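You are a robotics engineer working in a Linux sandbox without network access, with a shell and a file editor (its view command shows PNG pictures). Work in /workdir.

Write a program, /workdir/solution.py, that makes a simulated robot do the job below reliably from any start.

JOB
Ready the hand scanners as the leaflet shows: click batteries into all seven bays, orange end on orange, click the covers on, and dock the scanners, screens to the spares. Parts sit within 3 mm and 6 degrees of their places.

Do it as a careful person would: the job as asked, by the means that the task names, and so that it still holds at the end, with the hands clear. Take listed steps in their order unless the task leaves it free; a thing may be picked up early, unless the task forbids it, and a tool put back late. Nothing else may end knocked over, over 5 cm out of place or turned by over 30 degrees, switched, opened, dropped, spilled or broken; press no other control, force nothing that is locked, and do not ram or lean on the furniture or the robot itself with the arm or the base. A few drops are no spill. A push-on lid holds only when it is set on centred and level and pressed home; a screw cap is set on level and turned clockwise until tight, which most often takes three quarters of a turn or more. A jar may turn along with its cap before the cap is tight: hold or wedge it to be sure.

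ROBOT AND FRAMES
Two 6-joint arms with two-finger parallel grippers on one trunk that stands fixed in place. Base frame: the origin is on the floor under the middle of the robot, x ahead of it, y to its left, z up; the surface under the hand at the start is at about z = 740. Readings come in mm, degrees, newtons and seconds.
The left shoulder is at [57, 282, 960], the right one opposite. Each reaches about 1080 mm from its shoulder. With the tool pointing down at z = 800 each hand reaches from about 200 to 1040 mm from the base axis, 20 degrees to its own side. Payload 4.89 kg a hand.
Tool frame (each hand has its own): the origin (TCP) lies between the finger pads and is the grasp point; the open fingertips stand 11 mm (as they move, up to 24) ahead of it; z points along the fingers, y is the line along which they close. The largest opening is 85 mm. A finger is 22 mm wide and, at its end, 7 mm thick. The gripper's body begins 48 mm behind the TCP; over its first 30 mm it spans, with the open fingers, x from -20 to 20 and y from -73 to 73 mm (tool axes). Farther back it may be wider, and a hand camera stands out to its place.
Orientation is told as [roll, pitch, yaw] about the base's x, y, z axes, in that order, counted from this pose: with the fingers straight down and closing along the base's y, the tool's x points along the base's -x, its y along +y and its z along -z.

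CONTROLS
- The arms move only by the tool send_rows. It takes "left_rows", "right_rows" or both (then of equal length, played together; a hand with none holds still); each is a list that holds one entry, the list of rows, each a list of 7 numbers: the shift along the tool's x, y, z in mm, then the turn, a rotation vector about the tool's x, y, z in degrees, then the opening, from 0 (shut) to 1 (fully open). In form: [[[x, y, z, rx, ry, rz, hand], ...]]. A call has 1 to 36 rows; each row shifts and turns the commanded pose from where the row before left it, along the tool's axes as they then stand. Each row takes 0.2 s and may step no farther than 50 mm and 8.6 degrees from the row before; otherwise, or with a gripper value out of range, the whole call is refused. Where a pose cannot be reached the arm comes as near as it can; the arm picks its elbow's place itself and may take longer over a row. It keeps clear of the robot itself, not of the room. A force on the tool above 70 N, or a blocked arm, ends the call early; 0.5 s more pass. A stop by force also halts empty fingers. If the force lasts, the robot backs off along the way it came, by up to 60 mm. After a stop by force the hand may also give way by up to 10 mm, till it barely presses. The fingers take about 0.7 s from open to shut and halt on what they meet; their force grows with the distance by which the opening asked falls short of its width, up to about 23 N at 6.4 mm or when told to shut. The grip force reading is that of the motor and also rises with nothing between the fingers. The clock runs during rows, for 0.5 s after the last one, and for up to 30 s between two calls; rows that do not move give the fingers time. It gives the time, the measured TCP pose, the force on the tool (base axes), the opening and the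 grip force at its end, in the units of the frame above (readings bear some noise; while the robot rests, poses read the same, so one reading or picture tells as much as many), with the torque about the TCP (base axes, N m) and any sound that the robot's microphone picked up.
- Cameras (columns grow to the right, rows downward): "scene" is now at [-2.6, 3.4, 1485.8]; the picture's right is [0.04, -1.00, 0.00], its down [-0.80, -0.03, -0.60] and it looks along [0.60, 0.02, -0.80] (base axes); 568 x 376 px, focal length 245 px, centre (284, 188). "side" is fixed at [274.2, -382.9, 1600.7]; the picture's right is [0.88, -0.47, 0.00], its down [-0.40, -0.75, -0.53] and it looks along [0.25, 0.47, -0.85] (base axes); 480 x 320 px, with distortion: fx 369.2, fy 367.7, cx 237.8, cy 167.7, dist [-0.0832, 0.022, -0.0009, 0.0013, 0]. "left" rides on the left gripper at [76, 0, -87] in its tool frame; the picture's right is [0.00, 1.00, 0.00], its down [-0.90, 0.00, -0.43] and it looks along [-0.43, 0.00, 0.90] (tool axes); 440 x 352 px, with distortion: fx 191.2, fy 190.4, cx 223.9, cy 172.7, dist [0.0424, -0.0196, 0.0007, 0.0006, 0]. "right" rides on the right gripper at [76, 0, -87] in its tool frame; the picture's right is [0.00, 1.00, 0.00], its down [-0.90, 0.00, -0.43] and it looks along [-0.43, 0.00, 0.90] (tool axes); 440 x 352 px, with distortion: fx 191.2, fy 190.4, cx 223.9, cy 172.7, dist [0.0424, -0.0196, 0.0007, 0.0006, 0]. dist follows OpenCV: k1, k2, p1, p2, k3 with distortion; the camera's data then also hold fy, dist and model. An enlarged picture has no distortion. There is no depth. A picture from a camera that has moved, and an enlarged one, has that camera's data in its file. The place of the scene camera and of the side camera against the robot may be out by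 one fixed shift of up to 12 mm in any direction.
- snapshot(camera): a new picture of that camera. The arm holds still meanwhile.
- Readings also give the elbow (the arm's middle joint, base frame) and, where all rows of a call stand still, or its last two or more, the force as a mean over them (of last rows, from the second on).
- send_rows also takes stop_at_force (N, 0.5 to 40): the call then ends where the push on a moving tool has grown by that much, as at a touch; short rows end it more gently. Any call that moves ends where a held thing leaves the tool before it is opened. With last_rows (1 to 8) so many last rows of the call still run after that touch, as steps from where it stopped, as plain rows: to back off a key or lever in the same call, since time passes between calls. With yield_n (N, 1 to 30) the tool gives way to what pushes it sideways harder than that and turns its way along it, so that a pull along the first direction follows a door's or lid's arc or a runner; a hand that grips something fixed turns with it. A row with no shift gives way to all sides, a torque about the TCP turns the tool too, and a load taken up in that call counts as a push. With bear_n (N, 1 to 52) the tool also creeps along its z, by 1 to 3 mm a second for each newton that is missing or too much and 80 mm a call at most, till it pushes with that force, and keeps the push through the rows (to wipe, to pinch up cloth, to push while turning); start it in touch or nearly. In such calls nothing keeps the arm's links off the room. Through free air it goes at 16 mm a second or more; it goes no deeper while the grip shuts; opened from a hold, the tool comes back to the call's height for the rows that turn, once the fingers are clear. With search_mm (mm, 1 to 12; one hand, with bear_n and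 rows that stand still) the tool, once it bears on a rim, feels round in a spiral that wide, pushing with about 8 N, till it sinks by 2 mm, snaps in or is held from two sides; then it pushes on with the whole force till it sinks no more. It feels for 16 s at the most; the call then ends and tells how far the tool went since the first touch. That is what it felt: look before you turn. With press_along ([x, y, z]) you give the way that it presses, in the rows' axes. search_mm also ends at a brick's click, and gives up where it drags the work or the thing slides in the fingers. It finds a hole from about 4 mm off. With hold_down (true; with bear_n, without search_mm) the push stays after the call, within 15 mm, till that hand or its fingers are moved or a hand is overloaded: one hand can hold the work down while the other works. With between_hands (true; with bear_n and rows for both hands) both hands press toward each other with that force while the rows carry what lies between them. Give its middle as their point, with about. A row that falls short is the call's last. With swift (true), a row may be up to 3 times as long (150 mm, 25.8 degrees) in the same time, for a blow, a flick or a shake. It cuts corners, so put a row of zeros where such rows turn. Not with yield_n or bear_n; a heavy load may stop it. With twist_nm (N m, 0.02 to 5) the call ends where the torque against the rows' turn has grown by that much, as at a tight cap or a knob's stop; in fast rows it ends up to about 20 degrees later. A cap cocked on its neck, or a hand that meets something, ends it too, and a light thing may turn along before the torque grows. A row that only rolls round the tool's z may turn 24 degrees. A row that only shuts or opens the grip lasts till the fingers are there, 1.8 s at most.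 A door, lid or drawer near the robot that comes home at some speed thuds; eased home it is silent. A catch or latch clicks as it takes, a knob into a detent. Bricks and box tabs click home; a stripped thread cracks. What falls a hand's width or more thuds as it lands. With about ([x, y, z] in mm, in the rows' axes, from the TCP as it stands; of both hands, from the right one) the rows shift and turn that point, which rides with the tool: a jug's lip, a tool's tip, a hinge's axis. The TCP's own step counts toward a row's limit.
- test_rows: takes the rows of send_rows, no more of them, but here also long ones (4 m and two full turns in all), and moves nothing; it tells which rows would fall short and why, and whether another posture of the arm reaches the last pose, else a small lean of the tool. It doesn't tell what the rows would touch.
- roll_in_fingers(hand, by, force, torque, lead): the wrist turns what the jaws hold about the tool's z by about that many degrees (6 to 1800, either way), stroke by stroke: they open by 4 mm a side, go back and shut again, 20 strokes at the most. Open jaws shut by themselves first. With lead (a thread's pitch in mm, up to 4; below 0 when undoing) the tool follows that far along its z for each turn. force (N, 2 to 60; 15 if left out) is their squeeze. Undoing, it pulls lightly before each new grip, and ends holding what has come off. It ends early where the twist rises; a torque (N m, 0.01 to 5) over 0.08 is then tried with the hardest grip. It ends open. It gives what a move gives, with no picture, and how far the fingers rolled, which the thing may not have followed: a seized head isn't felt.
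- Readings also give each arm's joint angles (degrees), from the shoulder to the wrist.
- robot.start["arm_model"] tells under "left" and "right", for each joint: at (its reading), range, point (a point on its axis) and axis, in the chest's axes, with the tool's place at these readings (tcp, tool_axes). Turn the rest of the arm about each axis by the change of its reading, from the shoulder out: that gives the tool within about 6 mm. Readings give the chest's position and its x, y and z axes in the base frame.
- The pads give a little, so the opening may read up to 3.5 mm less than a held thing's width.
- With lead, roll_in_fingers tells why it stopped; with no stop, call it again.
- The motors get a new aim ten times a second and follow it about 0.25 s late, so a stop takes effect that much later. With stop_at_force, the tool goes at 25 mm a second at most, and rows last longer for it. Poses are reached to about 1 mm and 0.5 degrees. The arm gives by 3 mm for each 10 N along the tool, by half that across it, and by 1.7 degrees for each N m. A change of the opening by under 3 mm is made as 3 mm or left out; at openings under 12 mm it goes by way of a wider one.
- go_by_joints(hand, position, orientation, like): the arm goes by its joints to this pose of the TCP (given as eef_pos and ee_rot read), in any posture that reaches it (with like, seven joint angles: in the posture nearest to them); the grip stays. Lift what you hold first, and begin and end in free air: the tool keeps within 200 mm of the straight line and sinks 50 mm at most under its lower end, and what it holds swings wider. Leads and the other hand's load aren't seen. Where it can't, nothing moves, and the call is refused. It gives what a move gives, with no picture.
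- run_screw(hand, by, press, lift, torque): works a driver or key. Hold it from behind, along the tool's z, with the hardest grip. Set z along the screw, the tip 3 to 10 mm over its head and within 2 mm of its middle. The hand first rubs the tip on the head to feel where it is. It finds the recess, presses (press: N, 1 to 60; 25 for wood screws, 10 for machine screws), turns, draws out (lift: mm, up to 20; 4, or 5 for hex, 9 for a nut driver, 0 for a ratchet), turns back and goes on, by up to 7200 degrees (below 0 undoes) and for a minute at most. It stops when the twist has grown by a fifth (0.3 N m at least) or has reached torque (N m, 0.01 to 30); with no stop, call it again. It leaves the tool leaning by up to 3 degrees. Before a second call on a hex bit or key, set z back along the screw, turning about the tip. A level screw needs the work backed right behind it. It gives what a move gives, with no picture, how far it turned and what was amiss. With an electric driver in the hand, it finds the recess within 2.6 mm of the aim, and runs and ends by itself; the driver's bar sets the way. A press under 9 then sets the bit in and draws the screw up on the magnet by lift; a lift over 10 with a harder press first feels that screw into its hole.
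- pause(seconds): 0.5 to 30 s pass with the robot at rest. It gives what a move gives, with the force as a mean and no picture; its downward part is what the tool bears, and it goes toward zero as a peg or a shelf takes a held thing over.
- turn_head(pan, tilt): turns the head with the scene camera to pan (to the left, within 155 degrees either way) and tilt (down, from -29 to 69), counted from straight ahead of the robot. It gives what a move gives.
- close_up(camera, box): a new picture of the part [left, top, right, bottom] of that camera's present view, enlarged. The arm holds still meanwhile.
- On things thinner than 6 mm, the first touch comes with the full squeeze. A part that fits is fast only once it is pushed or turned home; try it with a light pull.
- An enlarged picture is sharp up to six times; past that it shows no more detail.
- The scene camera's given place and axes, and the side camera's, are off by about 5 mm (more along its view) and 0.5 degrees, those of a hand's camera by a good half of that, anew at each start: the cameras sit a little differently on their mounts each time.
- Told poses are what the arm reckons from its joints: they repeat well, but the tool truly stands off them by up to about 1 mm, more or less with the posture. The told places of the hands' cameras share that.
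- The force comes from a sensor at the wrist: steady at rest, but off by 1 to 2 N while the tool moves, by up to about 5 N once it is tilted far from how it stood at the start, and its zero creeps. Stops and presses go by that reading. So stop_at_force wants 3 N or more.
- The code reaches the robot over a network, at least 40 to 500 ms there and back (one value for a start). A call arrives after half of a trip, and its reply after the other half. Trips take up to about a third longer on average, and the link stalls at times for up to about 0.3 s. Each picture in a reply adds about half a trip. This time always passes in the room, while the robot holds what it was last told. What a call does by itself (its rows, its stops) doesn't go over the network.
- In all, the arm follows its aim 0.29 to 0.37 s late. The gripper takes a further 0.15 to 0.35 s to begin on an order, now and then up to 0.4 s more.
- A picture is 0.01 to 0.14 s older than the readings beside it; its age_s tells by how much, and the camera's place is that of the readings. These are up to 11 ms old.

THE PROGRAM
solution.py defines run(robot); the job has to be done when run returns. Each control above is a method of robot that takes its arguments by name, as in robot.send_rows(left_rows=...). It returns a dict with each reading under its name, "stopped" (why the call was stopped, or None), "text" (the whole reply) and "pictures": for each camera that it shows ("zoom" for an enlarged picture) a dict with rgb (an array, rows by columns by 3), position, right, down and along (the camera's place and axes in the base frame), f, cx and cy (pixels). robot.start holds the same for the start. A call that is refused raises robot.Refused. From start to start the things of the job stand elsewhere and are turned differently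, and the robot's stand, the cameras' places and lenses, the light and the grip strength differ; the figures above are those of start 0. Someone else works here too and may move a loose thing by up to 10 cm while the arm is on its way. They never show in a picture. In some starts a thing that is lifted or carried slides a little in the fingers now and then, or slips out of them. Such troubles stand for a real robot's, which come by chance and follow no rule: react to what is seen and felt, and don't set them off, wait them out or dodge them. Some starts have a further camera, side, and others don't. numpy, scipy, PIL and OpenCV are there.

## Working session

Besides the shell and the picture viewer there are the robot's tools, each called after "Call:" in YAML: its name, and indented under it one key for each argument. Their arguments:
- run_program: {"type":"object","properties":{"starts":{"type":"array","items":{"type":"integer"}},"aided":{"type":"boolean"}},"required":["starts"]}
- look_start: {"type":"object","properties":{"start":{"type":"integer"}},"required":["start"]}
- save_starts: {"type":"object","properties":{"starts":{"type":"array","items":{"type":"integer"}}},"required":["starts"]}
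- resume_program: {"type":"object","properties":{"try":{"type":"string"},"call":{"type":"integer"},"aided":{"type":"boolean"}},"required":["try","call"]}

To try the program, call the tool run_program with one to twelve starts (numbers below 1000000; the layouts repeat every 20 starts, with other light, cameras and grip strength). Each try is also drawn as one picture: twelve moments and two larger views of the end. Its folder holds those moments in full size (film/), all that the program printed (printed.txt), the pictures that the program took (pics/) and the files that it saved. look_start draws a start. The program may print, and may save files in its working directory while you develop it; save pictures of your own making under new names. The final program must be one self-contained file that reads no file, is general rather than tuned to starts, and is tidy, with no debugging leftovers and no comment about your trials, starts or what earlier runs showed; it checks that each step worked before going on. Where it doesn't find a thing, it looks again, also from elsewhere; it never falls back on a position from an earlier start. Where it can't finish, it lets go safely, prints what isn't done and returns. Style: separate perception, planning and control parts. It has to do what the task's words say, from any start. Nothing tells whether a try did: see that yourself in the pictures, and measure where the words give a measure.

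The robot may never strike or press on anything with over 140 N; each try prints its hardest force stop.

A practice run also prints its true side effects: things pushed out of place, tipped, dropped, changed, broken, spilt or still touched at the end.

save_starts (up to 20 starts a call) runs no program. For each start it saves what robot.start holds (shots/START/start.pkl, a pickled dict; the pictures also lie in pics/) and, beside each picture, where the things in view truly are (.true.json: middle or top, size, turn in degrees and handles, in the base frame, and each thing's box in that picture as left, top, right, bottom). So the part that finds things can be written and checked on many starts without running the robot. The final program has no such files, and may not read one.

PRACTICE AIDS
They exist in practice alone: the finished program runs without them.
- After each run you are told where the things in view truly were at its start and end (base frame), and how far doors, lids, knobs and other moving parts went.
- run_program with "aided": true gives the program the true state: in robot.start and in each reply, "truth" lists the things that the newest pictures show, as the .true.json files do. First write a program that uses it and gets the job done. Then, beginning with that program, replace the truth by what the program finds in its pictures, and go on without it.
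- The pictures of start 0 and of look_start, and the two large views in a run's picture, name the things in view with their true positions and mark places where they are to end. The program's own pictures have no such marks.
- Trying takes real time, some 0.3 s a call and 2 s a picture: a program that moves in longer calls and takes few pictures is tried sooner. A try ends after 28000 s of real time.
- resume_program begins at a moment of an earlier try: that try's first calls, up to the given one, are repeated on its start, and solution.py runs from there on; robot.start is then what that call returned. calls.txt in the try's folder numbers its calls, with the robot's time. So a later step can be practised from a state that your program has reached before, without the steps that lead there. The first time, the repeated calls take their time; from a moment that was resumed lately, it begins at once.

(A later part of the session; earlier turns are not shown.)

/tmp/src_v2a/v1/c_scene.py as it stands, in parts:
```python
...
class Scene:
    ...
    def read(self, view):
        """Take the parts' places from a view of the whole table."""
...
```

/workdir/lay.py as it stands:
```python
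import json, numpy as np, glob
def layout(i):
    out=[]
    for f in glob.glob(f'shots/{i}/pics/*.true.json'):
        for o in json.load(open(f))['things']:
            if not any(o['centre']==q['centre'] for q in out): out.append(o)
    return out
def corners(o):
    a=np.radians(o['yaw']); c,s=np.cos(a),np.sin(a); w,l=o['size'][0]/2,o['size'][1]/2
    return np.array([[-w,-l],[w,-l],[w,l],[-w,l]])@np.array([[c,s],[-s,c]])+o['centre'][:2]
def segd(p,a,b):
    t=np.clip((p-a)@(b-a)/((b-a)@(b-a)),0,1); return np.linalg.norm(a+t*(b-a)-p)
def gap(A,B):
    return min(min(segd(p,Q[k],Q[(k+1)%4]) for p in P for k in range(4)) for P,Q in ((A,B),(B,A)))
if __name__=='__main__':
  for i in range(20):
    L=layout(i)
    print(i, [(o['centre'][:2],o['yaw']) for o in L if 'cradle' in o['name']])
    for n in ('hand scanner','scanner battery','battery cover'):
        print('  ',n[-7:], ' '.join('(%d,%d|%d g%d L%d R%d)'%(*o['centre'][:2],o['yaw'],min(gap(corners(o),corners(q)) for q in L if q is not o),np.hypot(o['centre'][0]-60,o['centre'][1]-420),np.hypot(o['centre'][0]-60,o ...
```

Call:
run_program:
  starts: [54,55,56,57,58,59,60,61,62,63]

```text
start 54: the program ran to its end; ended at 643 s after 304 calls; force stops 0; side effects: none; picture: runs/022_start54/film.png
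truly, at the start (base frame, mm): charging cradle middle [696.0, -2.0, 762.0], turned -98.0 degrees; hand scanner middle [506.0, 323.0, 751.0], turned 84.0 degrees; hand scanner middle [483.0, 185.0, 751.0], turned -102.0 degrees; hand scanner middle [505.0, 72.0, 751.0], turned -102.0 degrees; scanner battery middle [513.0, -12.0, 746.0], turned 99.0 degrees; scanner battery middle [445.0, -220.0, 746.0], turned -125.0 degrees; scanner battery middle [639.0, -203.0, 746.0], turned -176.0 degrees; scanner battery middle [523.0, -258.0, 746.0], turned 8.0 degrees; scanner battery middle [546.0, -178.0, 746.0], turned 155.0 degrees; scanner battery middle [795.0, -246.0, 746.0], turned -72.0 degrees; scanner battery middle [709.0, -255.0, 746.0], turned -3.0 degrees; battery cover middle [683.0, 339.0, 746.0], turned -108.0 degrees; battery cover middle [761.0, 188.0, 746.0], turned 86.0 degrees; battery cover middle [437.0, -73.0, 746.0], turned -4.0 degrees; red end stop middle [635.0, 430.0, 771.0], turned 0.0 degrees; track thumb nut middle [709.0, 410.0, 756.0], turned -90.0 degrees
truly, at the end (base frame, mm): charging cradle middle [687.0, -32.0, 762.0], turned -98.0 degrees; hand scanner middle [746.0, 51.0, 831.0], turned 82.0 degrees; hand scanner middle [733.0, -39.0, 831.0], turned 82.0 degrees; hand scanner middle [722.0, -128.0, 831.0], turned 82.0 degrees; scanner battery middle [747.0, -41.0, 827.0], turned 82.0 degrees; scanner battery middle [736.0, -130.0, 827.0], turned 82.0 degrees; scanner battery middle [637.0, -122.0, 763.0], turned -98.0 degrees; scanner battery middle [760.0, 49.0, 827.0], turned 82.0 degrees; scanner battery middle [663.0, 68.0, 763.0], turned -98.0 degrees; scanner battery middle [654.0, 5.0, 763.0], turned -98.0 degrees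; scanner battery middle [646.0, -58.0, 763.0], turned -98.0 degrees; battery cover middle [763.0, 49.0, 827.0], turned -98.0 degrees; battery cover middle [739.0, -130.0, 827.0], turned -98.0 degrees; battery cover middle [750.0, -41.0, 827.0], turned 82.0 degrees; guide rail middle [447.0, 720.0, 751.0], turned -90.0 degrees; short divider middle [559.0, -655.0, 775.0], turned -90.0 degrees
Trouble: the cradle is not where it was seen.
Trouble: the scanner slipped out of the right hand.

start 55: the program ran to its end; ended at 560 s after 248 calls; force stops 0; side effects: none; picture: runs/022_start55/film.png
truly, at the start (base frame, mm): charging cradle middle [794.0, -52.0, 762.0], turned -92.0 degrees; hand scanner middle [612.0, 234.0, 751.0], turned -95.0 degrees; hand scanner middle [594.0, 128.0, 751.0], turned -68.0 degrees; hand scanner middle [598.0, 20.0, 751.0], turned -89.0 degrees; scanner battery middle [616.0, -56.0, 746.0], turned -14.0 degrees; scanner battery middle [769.0, -279.0, 746.0], turned -66.0 degrees; scanner battery middle [541.0, -298.0, 746.0], turned -178.0 degrees; scanner battery middle [685.0, -362.0, 746.0], turned 171.0 degrees; scanner battery middle [522.0, -158.0, 746.0], turned 11.0 degrees; scanner battery middle [655.0, -281.0, 746.0], turned -90.0 degrees; scanner battery middle [920.0, -248.0, 746.0], turned 138.0 degrees; battery cover middle [824.0, 185.0, 746.0], turned 152.0 degrees; battery cover middle [746.0, 288.0, 746.0], turned -153.0 degrees; battery cover middle [534.0, -65.0, 746.0], turned -129.0 degrees; bearing block middle [611.0, 360.0, 751.0], turned -92.0 degrees; bearing block middle [555.0, 360.0, 751.0], turned -87.0 degrees
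truly, at the end (base frame, mm): charging cradle middle [794.0, -52.0, 762.0], turned -92.0 degrees; hand scanner middle [844.0, 36.0, 831.0], turned 88.0 degrees; hand scanner middle [841.0, -53.0, 831.0], turned 88.0 degrees; hand scanner middle [838.0, -144.0, 831.0], turned 88.0 degrees; scanner battery middle [760.0, 45.0, 763.0], turned -92.0 degrees; scanner battery middle [753.0, -146.0, 763.0], turned -92.0 degrees; scanner battery middle [852.0, -145.0, 827.0], turned 88.0 degrees; scanner battery middle [755.0, -83.0, 763.0], turned -92.0 degrees; scanner battery middle [854.0, -54.0, 827.0], turned 88.0 degrees; scanner battery middle [758.0, -19.0, 763.0], turned -92.0 degrees; scanner battery middle [858.0, 36.0, 827.0], turned 88.0 degrees; battery cover middle [858.0, -54.0, 827.0], turned 88.0 degrees; battery cover middle [861.0, 36.0, 827.0], turned 88.0 degrees; battery cover middle [855.0, -145.0, 827.0], turned 88.0 degrees; guide rail middle [547.0, 670.0, 751.0], turned -90.0 degrees; guide rail middle [613.0, 670.0, 751.0], turned -90.0 degrees

start 56: the program ran to its end; ended at 624 s after 270 calls; force stops 0; side effects: none; picture: runs/022_start56/film.png
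truly, at the start (base frame, mm): charging cradle middle [709.0, -108.0, 762.0], turned -92.0 degrees; hand scanner middle [470.0, 188.0, 751.0], turned -175.0 degrees; hand scanner middle [476.0, 56.0, 751.0], turned -95.0 degrees; hand scanner middle [513.0, -22.0, 751.0], turned -89.0 degrees; scanner battery middle [775.0, -301.0, 746.0], turned 43.0 degrees; scanner battery middle [445.0, -369.0, 746.0], turned 62.0 degrees; scanner battery middle [554.0, -247.0, 746.0], turned -71.0 degrees; scanner battery middle [590.0, -418.0, 746.0], turned -4.0 degrees; scanner battery middle [705.0, -384.0, 746.0], turned -39.0 degrees; scanner battery middle [423.0, -265.0, 746.0], turned -178.0 degrees; scanner battery middle [658.0, -299.0, 746.0], turned 70.0 degrees; battery cover middle [611.0, 88.0, 746.0], turned -128.0 degrees; battery cover middle [636.0, 188.0, 746.0], turned -67.0 degrees; battery cover middle [499.0, -152.0, 746.0], turned -134.0 degrees; bearing block middle [567.0, 310.0, 751.0], turned -90.0 degrees; bearing block middle [511.0, 310.0, 751.0], turned -92.0 degrees
truly, at the end (base frame, mm): charging cradle middle [709.0, -108.0, 762.0], turned -92.0 degrees; hand scanner middle [760.0, -20.0, 831.0], turned 88.0 degrees; hand scanner middle [756.0, -111.0, 831.0], turned 87.0 degrees; hand scanner middle [752.0, -200.0, 831.0], turned 88.0 degrees; scanner battery middle [773.0, -21.0, 827.0], turned 88.0 degrees; scanner battery middle [676.0, -11.0, 763.0], turned -92.0 degrees; scanner battery middle [673.0, -74.0, 763.0], turned -92.0 degrees; scanner battery middle [670.0, -138.0, 763.0], turned -93.0 degrees; scanner battery middle [667.0, -202.0, 763.0], turned -92.0 degrees; scanner battery middle [766.0, -201.0, 827.0], turned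 88.0 degrees; scanner battery middle [770.0, -111.0, 827.0], turned 87.0 degrees; battery cover middle [774.0, -111.0, 827.0], turned -93.0 degrees; battery cover middle [777.0, -21.0, 827.0], turned -92.0 degrees; battery cover middle [769.0, -201.0, 827.0], turned 88.0 degrees; guide rail middle [447.0, 620.0, 751.0], turned -90.0 degrees; guide rail middle [513.0, 620.0, 751.0], turned -90.0 degrees
Trouble: the right hand missed the battery.

start 57: the program ran to its end; ended at 876 s after 383 calls; force stops 0; side effects: none; picture: runs/022_start57/film.png
truly, at the start (base frame, mm): charging cradle middle [659.0, -75.0, 762.0], turned -89.0 degrees; hand scanner middle [461.0, 100.0, 751.0], turned -146.0 degrees; hand scanner middle [697.0, 200.0, 751.0], turned 170.0 degrees; hand scanner middle [452.0, -24.0, 751.0], turned -88.0 degrees; scanner battery middle [375.0, -353.0, 746.0], turned 148.0 degrees; scanner battery middle [516.0, -105.0, 746.0], turned -29.0 degrees; scanner battery middle [646.0, -290.0, 746.0], turned -118.0 degrees; scanner battery middle [553.0, -316.0, 746.0], turned 40.0 degrees; scanner battery middle [468.0, -219.0, 746.0], turned -70.0 degrees; scanner battery middle [479.0, -295.0, 746.0], turned -17.0 degrees; scanner battery middle [607.0, -395.0, 746.0], turned 100.0 degrees; battery cover middle [589.0, 119.0, 746.0], turned 102.0 degrees; battery cover middle [572.0, 257.0, 746.0], turned -87.0 degrees; battery cover middle [409.0, -133.0, 746.0], turned -131.0 degrees; track thumb nut middle [659.0, 310.0, 756.0], turned -90.0 degrees; red end stop middle [585.0, 330.0, 771.0], turned 0.0 degrees
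truly, at the end (base frame, mm): charging cradle middle [659.0, -75.0, 762.0], turned -89.0 degrees; hand scanner middle [707.0, -74.0, 831.0], turned 91.0 degrees; hand scanner middle [705.0, 17.0, 831.0], turned 91.0 degrees; hand scanner middle [709.0, -164.0, 831.0], turned 91.0 degrees; scanner battery middle [719.0, 17.0, 827.0], turned 91.0 degrees; scanner battery middle [620.0, 20.0, 763.0], turned -89.0 degrees; scanner battery middle [624.0, -172.0, 763.0], turned -89.0 degrees; scanner battery middle [623.0, -107.0, 762.0], turned -89.0 degrees; scanner battery middle [723.0, -164.0, 827.0], turned 91.0 degrees; scanner battery middle [621.0, -44.0, 763.0], turned -88.0 degrees; scanner battery middle [720.0, -74.0, 827.0], turned 91.0 degrees; battery cover middle [724.0, -74.0, 827.0], turned 91.0 degrees; battery cover middle [722.0, 17.0, 827.0], turned 91.0 degrees; battery cover middle [726.0, -164.0, 827.0], turned 91.0 degrees; guide rail middle [397.0, 620.0, 751.0], turned -90.0 degrees; guide rail middle [463.0, 620.0, 751.0], turned -90.0 degrees
Trouble: the battery slipped out of the right hand.
Trouble: the battery slipped out of the left hand.
Trouble: the battery slipped out of the left hand.
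Trouble: the scanner slipped out of the left hand.
Trouble: the scanner slipped out of the right hand.

start 58: the program ran to its end; ended at 882 s after 329 calls; force stops 0; side effects: none; picture: runs/022_start58/film.png
truly, at the start (base frame, mm): charging cradle middle [659.0, 50.0, 762.0], turned -88.0 degrees; hand scanner middle [436.0, 353.0, 751.0], turned -108.0 degrees; hand scanner middle [462.0, 192.0, 751.0], turned -14.0 degrees; hand scanner middle [467.0, 47.0, 751.0], turned 89.0 degrees; scanner battery middle [495.0, -29.0, 746.0], turned 68.0 degrees; scanner battery middle [688.0, -181.0, 746.0], turned 45.0 degrees; scanner battery middle [497.0, -235.0, 746.0], turned -28.0 degrees; scanner battery middle [605.0, -136.0, 746.0], turned -121.0 degrees; scanner battery middle [395.0, -65.0, 746.0], turned 54.0 degrees; scanner battery middle [488.0, -102.0, 746.0], turned 172.0 degrees; scanner battery middle [417.0, -215.0, 746.0], turned 14.0 degrees; battery cover middle [589.0, 246.0, 746.0], turned -89.0 degrees; battery cover middle [606.0, 365.0, 746.0], turned -77.0 degrees; battery cover middle [580.0, -221.0, 746.0], turned -176.0 degrees; red end stop middle [585.0, 480.0, 771.0], turned 0.0 degrees; bearing block middle [517.0, 460.0, 751.0], turned -90.0 degrees
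truly, at the end (base frame, mm): charging cradle middle [659.0, 50.0, 762.0], turned -88.0 degrees; hand scanner middle [702.0, 141.0, 831.0], turned 92.0 degrees; hand scanner middle [706.0, 52.0, 831.0], turned 93.0 degrees; hand scanner middle [710.0, -39.0, 831.0], turned 92.0 degrees; scanner battery middle [620.0, 80.0, 763.0], turned -87.0 degrees; scanner battery middle [716.0, 142.0, 827.0], turned 92.0 degrees; scanner battery middle [623.0, 16.0, 763.0], turned -87.0 degrees; scanner battery middle [626.0, -48.0, 763.0], turned -87.0 degrees; scanner battery middle [720.0, 52.0, 827.0], turned 93.0 degrees; scanner battery middle [617.0, 144.0, 763.0], turned -87.0 degrees; scanner battery middle [723.0, -38.0, 827.0], turned 92.0 degrees; battery cover middle [719.0, 142.0, 827.0], turned 92.0 degrees; battery cover middle [724.0, 53.0, 827.0], turned -87.0 degrees; battery cover middle [727.0, -38.0, 827.0], turned 92.0 degrees; short divider middle [509.0, -605.0, 775.0], turned -90.0 degrees; bearing block middle [405.0, 570.0, 751.0], turned -93.0 degrees
Trouble: the cover slipped out of the right hand.
Trouble: the scanner slipped out of the right hand.
Trouble: the scanner slipped out of the right hand.

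start 59: the program ran to its end; ended at 611 s after 289 calls; force stops 0; side effects: none; picture: runs/022_start59/film.png
truly, at the start (base frame, mm): charging cradle middle [652.0, -81.0, 762.0], turned -92.0 degrees; hand scanner middle [741.0, 236.0, 751.0], turned 173.0 degrees; hand scanner middle [428.0, 244.0, 751.0], turned 84.0 degrees; hand scanner middle [435.0, 102.0, 751.0], turned 6.0 degrees; scanner battery middle [385.0, -360.0, 746.0], turned -96.0 degrees; scanner battery middle [513.0, -230.0, 746.0], turned -73.0 degrees; scanner battery middle [476.0, -329.0, 746.0], turned -96.0 degrees; scanner battery middle [703.0, -316.0, 746.0], turned -118.0 degrees; scanner battery middle [586.0, -302.0, 746.0], turned 68.0 degrees; scanner battery middle [372.0, -163.0, 746.0], turned -35.0 degrees; scanner battery middle [398.0, -286.0, 746.0], turned 8.0 degrees; battery cover middle [649.0, 130.0, 746.0], turned 51.0 degrees; battery cover middle [648.0, 254.0, 746.0], turned -56.0 degrees; battery cover middle [393.0, -59.0, 746.0], turned -57.0 degrees; track thumb nut middle [659.0, 360.0, 756.0], turned -90.0 degrees; red end stop middle [585.0, 380.0, 771.0], turned 0.0 degrees
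truly, at the end (base frame, mm): charging cradle middle [660.0, -110.0, 762.0], turned -92.0 degrees; hand scanner middle [711.0, -22.0, 831.0], turned 88.0 degrees; hand scanner middle [707.0, -113.0, 831.0], turned 88.0 degrees; hand scanner middle [703.0, -203.0, 831.0], turned 88.0 degrees; scanner battery middle [623.0, -77.0, 763.0], turned -92.0 degrees; scanner battery middle [621.0, -141.0, 763.0], turned -92.0 degrees; scanner battery middle [724.0, -22.0, 827.0], turned 88.0 degrees; scanner battery middle [618.0, -205.0, 763.0], turned -93.0 degrees; scanner battery middle [721.0, -114.0, 827.0], turned 88.0 degrees; scanner battery middle [626.0, -13.0, 763.0], turned -92.0 degrees; scanner battery middle [716.0, -203.0, 827.0], turned 88.0 degrees; battery cover middle [725.0, -114.0, 827.0], turned -92.0 degrees; battery cover middle [728.0, -23.0, 827.0], turned 88.0 degrees; battery cover middle [720.0, -203.0, 827.0], turned 88.0 degrees; guide rail middle [397.0, 670.0, 751.0], turned -90.0 degrees; short divider middle [509.0, -705.0, 775.0], turned -90.0 degrees
Trouble: the cradle is not where it was seen.

start 60: the program ran to its end; ended at 597 s after 276 calls; force stops 0; side effects: none; picture: runs/022_start60/film.png
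truly, at the start (base frame, mm): charging cradle middle [639.0, 105.0, 762.0], turned -94.0 degrees; hand scanner middle [455.0, 322.0, 751.0], turned 59.0 degrees; hand scanner middle [439.0, 205.0, 751.0], turned -94.0 degrees; hand scanner middle [447.0, 124.0, 751.0], turned -88.0 degrees; scanner battery middle [647.0, -236.0, 746.0], turned -64.0 degrees; scanner battery middle [379.0, -88.0, 746.0], turned 169.0 degrees; scanner battery middle [561.0, -159.0, 746.0], turned 38.0 degrees; scanner battery middle [688.0, -144.0, 746.0], turned 84.0 degrees; scanner battery middle [485.0, 21.0, 746.0], turned 102.0 degrees; scanner battery middle [469.0, -96.0, 746.0], turned 47.0 degrees; scanner battery middle [425.0, -210.0, 746.0], turned -178.0 degrees; battery cover middle [586.0, 400.0, 746.0], turned -87.0 degrees; battery cover middle [795.0, 296.0, 746.0], turned -41.0 degrees; battery cover middle [396.0, 8.0, 746.0], turned 144.0 degrees; track thumb nut middle [659.0, 460.0, 756.0], turned -90.0 degrees; red end stop middle [585.0, 480.0, 771.0], turned 0.0 degrees
truly, at the end (base frame, mm): charging cradle middle [639.0, 105.0, 762.0], turned -94.0 degrees; hand scanner middle [693.0, 191.0, 831.0], turned 86.0 degrees; hand scanner middle [686.0, 101.0, 831.0], turned 86.0 degrees; hand scanner middle [679.0, 11.0, 831.0], turned 85.0 degrees; scanner battery middle [599.0, 76.0, 763.0], turned -95.0 degrees; scanner battery middle [604.0, 140.0, 763.0], turned -95.0 degrees; scanner battery middle [700.0, 100.0, 827.0], turned 86.0 degrees; scanner battery middle [609.0, 204.0, 763.0], turned -94.0 degrees; scanner battery middle [706.0, 190.0, 827.0], turned 86.0 degrees; scanner battery middle [693.0, 10.0, 827.0], turned 85.0 degrees;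 scanner battery middle [594.0, 12.0, 763.0], turned -95.0 degrees; battery cover middle [710.0, 190.0, 827.0], turned 86.0 degrees; battery cover middle [696.0, 10.0, 827.0], turned 85.0 degrees; battery cover middle [703.0, 100.0, 827.0], turned -94.0 degrees; short divider middle [509.0, -605.0, 775.0], turned -90.0 degrees; bearing block middle [405.0, 570.0, 751.0], turned -93.0 degrees

start 61: the program ran to its end; ended at 573 s after 260 calls; force stops 0; side effects: none; picture: runs/022_start61/film.png
truly, at the start (base frame, mm): charging cradle middle [712.0, -33.0, 762.0], turned -79.0 degrees; hand scanner middle [620.0, 305.0, 751.0], turned -3.0 degrees; hand scanner middle [482.0, 211.0, 751.0], turned -87.0 degrees; hand scanner middle [507.0, 118.0, 751.0], turned -94.0 degrees; scanner battery middle [435.0, 10.0, 746.0], turned 81.0 degrees; scanner battery middle [563.0, -131.0, 746.0], turned -96.0 degrees; scanner battery middle [558.0, -232.0, 746.0], turned -137.0 degrees; scanner battery middle [764.0, -236.0, 746.0], turned -88.0 degrees; scanner battery middle [480.0, -59.0, 746.0], turned 124.0 degrees; scanner battery middle [473.0, -134.0, 746.0], turned -89.0 degrees; scanner battery middle [466.0, -215.0, 746.0], turned -62.0 degrees; battery cover middle [758.0, 263.0, 746.0], turned -79.0 degrees; battery cover middle [645.0, 168.0, 746.0], turned -154.0 degrees; battery cover middle [519.0, 33.0, 746.0], turned -94.0 degrees; short divider middle [647.0, -605.0, 775.0], turned -90.0 degrees; short divider middle [603.0, -605.0, 775.0], turned -90.0 degrees
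truly, at the end (base frame, mm): charging cradle middle [711.0, -33.0, 762.0], turned -80.0 degrees; hand scanner middle [758.0, -25.0, 831.0], turned 101.0 degrees; hand scanner middle [742.0, 63.0, 831.0], turned 100.0 degrees; hand scanner middle [774.0, -113.0, 831.0], turned 100.0 degrees; scanner battery middle [756.0, 66.0, 827.0], turned 100.0 degrees; scanner battery middle [787.0, -111.0, 827.0], turned 100.0 degrees; scanner battery middle [680.0, -72.0, 763.0], turned -80.0 degrees; scanner battery middle [692.0, -135.0, 763.0], turned -80.0 degrees; scanner battery middle [772.0, -22.0, 827.0], turned 101.0 degrees; scanner battery middle [657.0, 54.0, 763.0], turned -80.0 degrees; scanner battery middle [669.0, -9.0, 763.0], turned -80.0 degrees; battery cover middle [775.0, -22.0, 827.0], turned -79.0 degrees; battery cover middle [759.0, 66.0, 827.0], turned 100.0 degrees; battery cover middle [791.0, -110.0, 827.0], turned 100.0 degrees; bearing block middle [455.0, 570.0, 751.0], turned -93.0 degrees; short divider middle [559.0, -605.0, 775.0], turned -90.0 degrees

start 62: the program ran to its end; ended at 547 s after 244 calls; force stops 0; side effects: none; picture: runs/022_start62/film.png
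truly, at the start (base frame, mm): charging cradle middle [695.0, -1.0, 762.0], turned -84.0 degrees; hand scanner middle [511.0, 307.0, 751.0], turned -87.0 degrees; hand scanner middle [505.0, 199.0, 751.0], turned -85.0 degrees; hand scanner middle [498.0, 120.0, 751.0], turned -89.0 degrees; scanner battery middle [799.0, -219.0, 746.0], turned 35.0 degrees; scanner battery middle [540.0, 22.0, 746.0], turned -32.0 degrees; scanner battery middle [622.0, -258.0, 746.0], turned -9.0 degrees; scanner battery middle [549.0, -229.0, 746.0], turned 156.0 degrees; scanner battery middle [437.0, -70.0, 746.0], turned -71.0 degrees; scanner battery middle [450.0, -139.0, 746.0], turned -86.0 degrees; scanner battery middle [527.0, -146.0, 746.0], turned -92.0 degrees; battery cover middle [648.0, 272.0, 746.0], turned 107.0 degrees; battery cover middle [558.0, 402.0, 746.0], turned -76.0 degrees; battery cover middle [445.0, 29.0, 746.0], turned -115.0 degrees; track thumb nut middle [709.0, 460.0, 756.0], turned -90.0 degrees; red end stop middle [635.0, 480.0, 771.0], turned 0.0 degrees
truly, at the end (base frame, mm): charging cradle middle [695.0, -1.0, 762.0], turned -84.0 degrees; hand scanner middle [742.0, 4.0, 831.0], turned 96.0 degrees; hand scanner middle [732.0, 94.0, 831.0], turned 96.0 degrees; hand scanner middle [753.0, -85.0, 831.0], turned 96.0 degrees; scanner battery middle [755.0, 6.0, 827.0], turned 96.0 degrees; scanner battery middle [745.0, 95.0, 827.0], turned 96.0 degrees; scanner battery middle [669.0, -101.0, 763.0], turned -83.0 degrees; scanner battery middle [661.0, -37.0, 763.0], turned -84.0 degrees; scanner battery middle [766.0, -84.0, 827.0], turned 96.0 degrees; scanner battery middle [647.0, 90.0, 763.0], turned -84.0 degrees; scanner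 battery middle [654.0, 26.0, 763.0], turned -84.0 degrees; battery cover middle [749.0, 96.0, 827.0], turned -84.0 degrees; battery cover middle [759.0, 6.0, 827.0], turned 96.0 degrees; battery cover middle [770.0, -83.0, 827.0], turned -84.0 degrees; bearing block middle [455.0, 570.0, 751.0], turned -93.0 degrees; short divider middle [559.0, -605.0, 775.0], turned -90.0 degrees

start 63: the program ran to its end; ended at 630 s after 266 calls; force stops 0; side effects: none; picture: runs/022_start63/film.png
truly, at the start (base frame, mm): charging cradle middle [714.0, 49.0, 762.0], turned -83.0 degrees; hand scanner middle [547.0, 368.0, 751.0], turned -70.0 degrees; hand scanner middle [470.0, 241.0, 751.0], turned 78.0 degrees; hand scanner middle [528.0, 144.0, 751.0], turned -93.0 degrees; scanner battery middle [523.0, -85.0, 746.0], turned -98.0 degrees; scanner battery middle [574.0, -166.0, 746.0], turned -112.0 degrees; scanner battery middle [666.0, -252.0, 746.0], turned 171.0 degrees; scanner battery middle [737.0, -170.0, 746.0], turned 38.0 degrees; scanner battery middle [463.0, -196.0, 746.0], turned -29.0 degrees; scanner battery middle [438.0, -2.0, 746.0], turned -2.0 degrees; scanner battery middle [652.0, -154.0, 746.0], turned -160.0 degrees; battery cover middle [714.0, 331.0, 746.0], turned 73.0 degrees; battery cover middle [603.0, 263.0, 746.0], turned 129.0 degrees; battery cover middle [536.0, 39.0, 746.0], turned 50.0 degrees; red end stop middle [635.0, 480.0, 771.0], turned 0.0 degrees; track thumb nut middle [709.0, 460.0, 756.0], turned -90.0 degrees
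truly, at the end (base frame, mm): charging cradle middle [714.0, 49.0, 762.0], turned -83.0 degrees; hand scanner middle [771.0, -34.0, 831.0], turned 97.0 degrees; hand scanner middle [750.0, 144.0, 831.0], turned 97.0 degrees; hand scanner middle [761.0, 55.0, 831.0], turned 97.0 degrees; scanner battery middle [665.0, 140.0, 763.0], turned -83.0 degrees; scanner battery middle [672.0, 76.0, 763.0], turned -83.0 degrees; scanner battery middle [688.0, -51.0, 763.0], turned -83.0 degrees; scanner battery middle [680.0, 13.0, 763.0], turned -83.0 degrees; scanner battery middle [785.0, -32.0, 827.0], turned 97.0 degrees; scanner battery middle [764.0, 145.0, 827.0], turned 97.0 degrees; scanner battery middle [775.0, 57.0, 827.0], turned 97.0 degrees; battery cover middle [788.0, -32.0, 827.0], turned -83.0 degrees; battery cover middle [778.0, 58.0, 827.0], turned -83.0 degrees; battery cover middle [767.0, 146.0, 827.0], turned 97.0 degrees; bearing block middle [455.0, 570.0, 751.0], turned -93.0 degrees; short divider middle [559.0, -605.0, 775.0], turned -90.0 degrees
```

```bash
cd /workdir; ls runs/022_start54 | grep -v pkl; for s in 54 57 58; do echo == $s; grep -B4 "TROUBLE the scanner slipped" runs/022_start$s/log.txt | cut -c1-230; done; echo; grep -B8 -A22 "TROUBLE the right hand missed" runs/022_start56/log.txt | cut -c1-200
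```

```text
calls.txt
film
film.png
log.txt
pics
printed.txt
solution.py
== 54
258 t536 r 1  [504.4, 322.8, 764.0] [-0.1, -0.3, 174.3] F [-0.6, -0.6, 0.9] w 55.9 27.8 
259 t537 r 4  [504.1, 323.1, 784.0] [-0.1, -0.3, 174.3] F [-0.6, -0.4, -1.6] w 55.9 27.5 
OFFER [507.0 22.3 826.9 | 42.9 34.4 -31.9]
260 t541 r 22  [505.8, 51.6, 835.5] [23.5, -39.3, 55.2] F [-0.1, -1.0, 0.5] w 19.7 2.0 ['stopped in row 18 (right hand): the held thing left the tool; the commanded pose is now the measured one']
TROUBLE the scanner slipped out of the right hand
== 57
286 t655 l 1  [452.7, -23.4, 764.0] [0.0, 0.0, 1.6] F [0.5, 1.0, 1.3] w 56.0 36.1 
287 t657 l 4  [452.4, -23.1, 783.8] [0.0, 0.0, 1.6] F [0.5, -0.3, -2.1] w 56.0 35.4 
OFFER [478.8 -188.6 826.9 | 42.9 -34.4 -148.1]
288 t659 l 13  [470.0, -125.4, 824.5] [-32.8, -18.2, -25.3] F [-0.6, -1.2, 2.4] w 1.2 0.1 ['stopped in row 9 (left hand): the held thing left the tool; the commanded pose is now the measured one']
TROUBLE the scanner slipped out of the left hand
--
310 t706 r 1  [462.2, 100.4, 764.2] [-0.2, 0.6, 124.5] F [0.9, -0.9, -0.3] w 56.0 35.5 
311 t707 r 4  [462.0, 100.1, 783.7] [-0.1, 0.5, 124.5] F [0.6, -1.3, -2.4] w 56.0 35.5 
OFFER [471.3 -172.5 841.8 | 67.1 34.4 31.9]
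312 t710 r 31  [465.1, 65.3, 798.2] [4.9, -6.9, 99.3] F [0.4, -1.0, -0.4] w 0.0 28.7 ['stopped in row 6 (right hand): the held thing left the tool; the commanded pose is now the measured one']
TROUBLE the scanner slipped out of the right hand
== 58
204 t520 r 1  [463.3, 193.1, 764.1] [0.0, -0.1, 76.7] F [-1.0, 0.5, -0.5] w 56.0 27.7 
205 t522 r 4  [463.4, 192.9, 783.8] [0.0, 0.0, 76.7] F [-0.6, 0.5, -3.1] w 56.0 27.7 
OFFER [603.1 16.5 826.9 | 42.9 34.4 -31.9]
206 t525 r 12  [534.1, 93.1, 835.8] [14.0, -23.5, 57.1] F [-0.6, 1.7, -1.4] w 2.9 0.4 ['stopped in row 7 (right hand): the held thing left the tool; the commanded pose is now the measured one']
TROUBLE the scanner slipped out of the right hand
--
256 t672 r 1  [466.1, 46.2, 763.9] [0.4, -0.2, 179.4] F [-0.3, 0.0, 0.5] w 56.0 27.3 
257 t674 r 4  [465.8, 46.0, 784.1] [0.4, -0.2, 179.4] F [-0.5, 1.2, -3.1] w 56.0 27.4 
OFFER [475.5 70.2 826.9 | 42.9 34.4 -31.9]
258 t678 r 22  [471.6, 48.7, 824.1] [-4.5, -32.0, 98.2] F [-0.7, 1.7, -1.2] w 33.9 2.1 ['stopped in row 14 (right hand): the held thing left the tool; the commanded pose is now the measured one']
TROUBLE the scanner slipped out of the right hand

 42 t93 r 5  [667.5, -203.0, 820.7] [0.5, 0.4, -2.2] F [0.0, -0.2, -0.4] w 44.1 0.0 
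PICK battery [555.2 -246.5 740.0 | 0.0 -0.0 -71.1] 37 [('right', '[0.0 0.0 28.5 | 180.0 0.0 -90.0]')]
 43 t96 r 7  [572.2, -241.0, 833.3] [0.1, -0.1, 18.6] F [0.0, 0.0, -0.1] w 41.0 0.0 
      like battery 0.85 [555.2 -246.5 740.0 | 0.0 0.0 -71.1]
   sight battery [554.4 -246.4 740.1 | -0.0 -0.0 -70.5] sup 1.00 n 58 was [555.2 -246.5 740.0 | 0.0 -0.0 -71.1]
 45 t98 r 3  [554.4, -246.3, 812.6] [0.1, -0.1, 19.6] F [1.0, 0.3, 0.4] w 41.0 0.3 
 46 t100 r 10 {'stop_at_force': 5} [554.2, -246.3, 767.7] [0.1, -0.1, 19.6] F [0.1, 0.0, 0.2] w 41.0 0.0 
 47 t102 r 1  [554.2, -246.3, 767.7] [0.1, -0.1, 19.6] F [0.1, 0.1, 0.3] w 0.0 21.3 
TROUBLE the right hand missed the battery
 48 t103 r 1  [554.2, -246.3, 767.7] [0.1, -0.1, 19.6] F [0.3, -0.1, 0.4] w 8.2 0.1 
 49 t105 r 5  [554.4, -246.3, 812.6] [0.1, -0.1, 19.6] F [0.4, -0.2, -0.2] w 8.2 0.1 
 50 t109 r 16  [401.0, -640.0, 1022.3] [0.0, 0.0, 0.0] F [0.5, 0.3, -0.2] w 8.2 0.0 
      like scanner 0.93 [513.0 -22.0 740.0 | 0.0 0.0 -90.0]
      like scanner 0.92 [469.4 187.2 740.0 | 0.0 0.0 -174.0]
      like scanner 0.92 [475.7 54.5 740.0 | 0.0 0.0 -96.0]
      like scanner 0.65 [457.5 300.5 740.0 | 0.0 0.0 6.0]
      like battery 0.86 [775.9 -299.7 740.0 | 0.0 0.0 42.0]
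      like battery 0.85 [514.0 -329.1 740.0 | 0.0 0.0 -72.0]
      like battery 0.81 [423.0 -265.0 740.0 | 0.0 0.0 180.0]
      like battery 0.79 [445.0 -369.6 740.0 | 0.0 0.0 66.0]
      like battery 0.79 [591.0 -419.0 740.0 | 0.0 0.0 0.0]
      like battery 0.78 [659.2 -298.5 740.0 | 0.0 0.0 72.0]
      like battery 0.74 [683.0 -207.0 740.0 | 0.0 0.0 -90.0]
      like cover 0.91 [608.9 88.0 740.0 | 0.0 0.0 54.0]
      like cover 0.91 [499.3 -150.9 740.0 | 0.0 0.0 48.0]
      like cover 0.89 [632.9 188.3 740.0 | 0.0 0.0 -66.0]
SEARCH battery [ 508. -324.  752.]
 58 t122 r 15  [562.6, -204.0, 943.0] [-0.2, 0.2, -0.1] F [0.1, -0.6, 0.2] w 85.0 0.1 
 60 t124 r 7  [439.1, -324.4, 945.1] [0.1, -0.1, 0.0] F [0.5, 0.3, -0.1] w 85.0 0.1 
 62 t127 r 7  [563.6, -444.3, 945.2] [0.0, -0.1, 0.0] F [-0.9, 0.3, -0.2] w 85.0 0.0 
      bred [512.7 -329.3 739.1 | -0.3 -0.6 -70.5] 305 0.71
```

```bash
cd /workdir; cat p3.py h.py; ls shots | tr '\n' ' '
```

```text
exec(open('h.py').read())
from lay import layout
names={'cradle':'charging cradle','scanner':'hand scanner','battery':'scanner battery','cover':'battery cover'}
def arms_of(i):
    st=pickle.load(open(f'shots/{i}/start.pkl','rb'))
    chest=shift(*st['chest position']); chest[:3,:3]=Rotation.from_matrix(np.transpose(st['chest axes'])).as_matrix()
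    return {s:Kinematics(st['arm_model'][s],chest) for s in SIDES}
def scene_of(i):
    pic=pickle.load(open(f'survey/{i}.pkl','rb')); sc=Scene(); sc.begin(View(pic,told_pose(pic))); return sc
if __name__=='__main__':
  for i in map(int,sys.argv[1:]):
    t=time.time(); sc=scene_of(i); arms=arms_of(i); t1=time.time()
    cv2.imwrite(f'tmp/fg{i:02d}.png',np.where((sc.foreign_gaps<0)[...,None],(0,0,255),sc.first_view.image[...,::-1]).astype(np.uint8)[::3,::3])
    out=[]; side='right'
    for kind in (BATTERY,COVER,SCANNER):
        while sc.vacant(kind):
            w=next_transfer(sc,arms,kind,side); side=w.holds[-1].side
            out.append(''.join(h.side[0] for h in w.holds)+('*' if w.holds[0].grip.cost>=50 else '')+str(round(w.cost))+(f'@{carry(w.meeting,kind.middle)[2]-TABLE:.0f}' if w.meeting is not None else ''))
            w.seat.filled=True; w.part.pose=w.seat.pose; sc.loose.remove(w.part)
    print(i,len(sc.spots),' '.join(out),'| %.0f %.0f s'%(t1-t,time.time()-t1),flush=True)
import pickle, time, sys, os, glob, re
os.makedirs('/workdir/tmp',exist_ok=True); os.chdir('/workdir/tmp'); sys.path.insert(0,'/workdir')
exec(''.join(open('../src/'+f+'.py').read() for f in ('a_head','b_percept','c_scene','d_plan')))
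os.chdir('/workdir')
def load(f):
    p=pickle.load(open(f,'rb'))
    if 'tool' in p: return p,View(p,p['tool']@p['mount'],[(p['tool'],*b) for b in gripper_boxes(p['w'])])
    return p,View(p,p['error']@told_pose(p))
def parse(s):
    a=[float(x) for x in re.findall(r'-?\d+\.\d+',s)[:6]]; P=shift(*a[:3]); P[:3,:3]=Rotation.from_euler('xyz',a[3:],degrees=True).as_matrix(); return P
def draw(v,model,pose,reach=1.0,sc=2):
    im=cv2.resize(v.image.astype(np.uint8)[:,:,::-1],None,fx=sc,fy=sc,interpolation=cv2.INTER_CUBIC)
    rows=np.array(model(carry(inverse(pose),v.pose[:3,3]))); P=carry(pose,rows[:,:3]); ok=v.sees(P)
    for p,o in zip(v.project(P),ok): cv2.circle(im,tuple(np.round((p+.5)*sc-.5).astype(int).tolist()),2,(0,255,0) if o else (255,0,255),-1)
    for p in v.marks(model,pose,reach).pixels: cv2.circle(im,tuple(np.round((p+.5)*sc-.5).astype(int).tolist()),1,(0,0,255),-1)
    return im
0 1 10 11 12 13 14 15 16 17 18 19 2 3 4 5 6 7 8 9 
```

```bash
cd /workdir; cat lay.py; python3 - <<'EOF'
import sys; sys.argv=['x']
exec(open('/workdir/h.py').read())
from lay import layout
L=layout(0); print(L if len(str(L))<1500 else str(L)[:1500])
EOF
```

```text
import json, numpy as np, glob
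def layout(i):
    out=[]
    for f in glob.glob(f'shots/{i}/pics/*.true.json'):
        for o in json.load(open(f))['things']:
            if not any(o['centre']==q['centre'] for q in out): out.append(o)
    return out
def corners(o):
    a=np.radians(o['yaw']); c,s=np.cos(a),np.sin(a); w,l=o['size'][0]/2,o['size'][1]/2
    return np.array([[-w,-l],[w,-l],[w,l],[-w,l]])@np.array([[c,s],[-s,c]])+o['centre'][:2]
def segd(p,a,b):
    t=np.clip((p-a)@(b-a)/((b-a)@(b-a)),0,1); return np.linalg.norm(a+t*(b-a)-p)
def gap(A,B):
    return min(min(segd(p,Q[k],Q[(k+1)%4]) for p in P for k in range(4)) for P,Q in ((A,B),(B,A)))
if __name__=='__main__':
  for i in range(20):
    L=layout(i)
    print(i, [(o['centre'][:2],o['yaw']) for o in L if 'cradle' in o['name']])
    for n in ('hand scanner','scanner battery','battery cover'):
        print('  ',n[-7:], ' '.join('(%d,%d|%d g%d L%d R%d)'%(*o['centre'][:2],o['yaw'],min(gap(corners(o),corners(q)) for q in L if q is not o),np.hypot(o['centre'][0]-60,o['centre'][1]-420),np.hypot(o['centre'][0]-60,o['centre'][1]+420)) for o in L if o['name']==n))
[{'name': 'charging cradle', 'centre': [639.0, 105.0, 762.0], 'size': [270.0, 155.0, 44.0], 'yaw': -94.0, 'tilt': 0, 'foot_top_z': [740.0, 784.0], 'box': [229, 103, 321, 198]}, {'name': 'hand scanner', 'centre': [455.0, 322.0, 751.0], 'size': [56.0, 150.0, 22.0], 'yaw': 59.0, 'tilt': 0, 'foot_top_z': [740.0, 762.0], 'box': [155, 109, 208, 130]}, {'name': 'hand scanner', 'centre': [439.0, 205.0, 751.0], 'size': [56.0, 150.0, 22.0], 'yaw': -94.0, 'tilt': 0, 'foot_top_z': [740.0, 762.0], 'box': [164, 132, 221, 168]}, {'name': 'hand scanner', 'centre': [447.0, 124.0, 751.0], 'size': [56.0, 150.0, 22.0], 'yaw': -88.0, 'tilt': 0, 'foot_top_z': [740.0, 762.0], 'box': [178, 149, 237, 191]}, {'name':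 'scanner battery', 'centre': [647.0, -236.0, 746.0], 'size': [36.0, 56.0, 13.0], 'yaw': -64.0, 'tilt': 0, 'foot_top_z': [740.0, 753.0], 'box': [335, 236, 360, 264]}, {'name': 'scanner battery', 'centre': [379.0, -88.0, 746.0], 'size': [36.0, 56.0, 13.0], 'yaw': 169.0, 'tilt': 0, 'foot_top_z': [740.0, 753.0], 'box': [210, 234, 231, 261]}, {'name': 'scanner battery', 'centre': [561.0, -159.0, 746.0], 'size': [36.0, 56.0, 13.0], 'yaw': 38.0, 'tilt': 0, 'foot_top_z': [740.0, 753.0], 'box': [287, 227, 314, 251]}, {'name': 'scanner battery', 'centre': [688.0, -144.0, 746.0], 'size': [36.0, 56.0, 13.0], 'yaw': 84.0, 'tilt': 0, 'foot_top_z': [740.0, 753.0], 'box': [326, 201, 353, 222]}, {'name': 'scanner battery', 'centre': [485.0, 21.0, 746.0], 'size': [36.0, 56.0, 13.0], 'yaw': 102.0, 'tilt': 0
```

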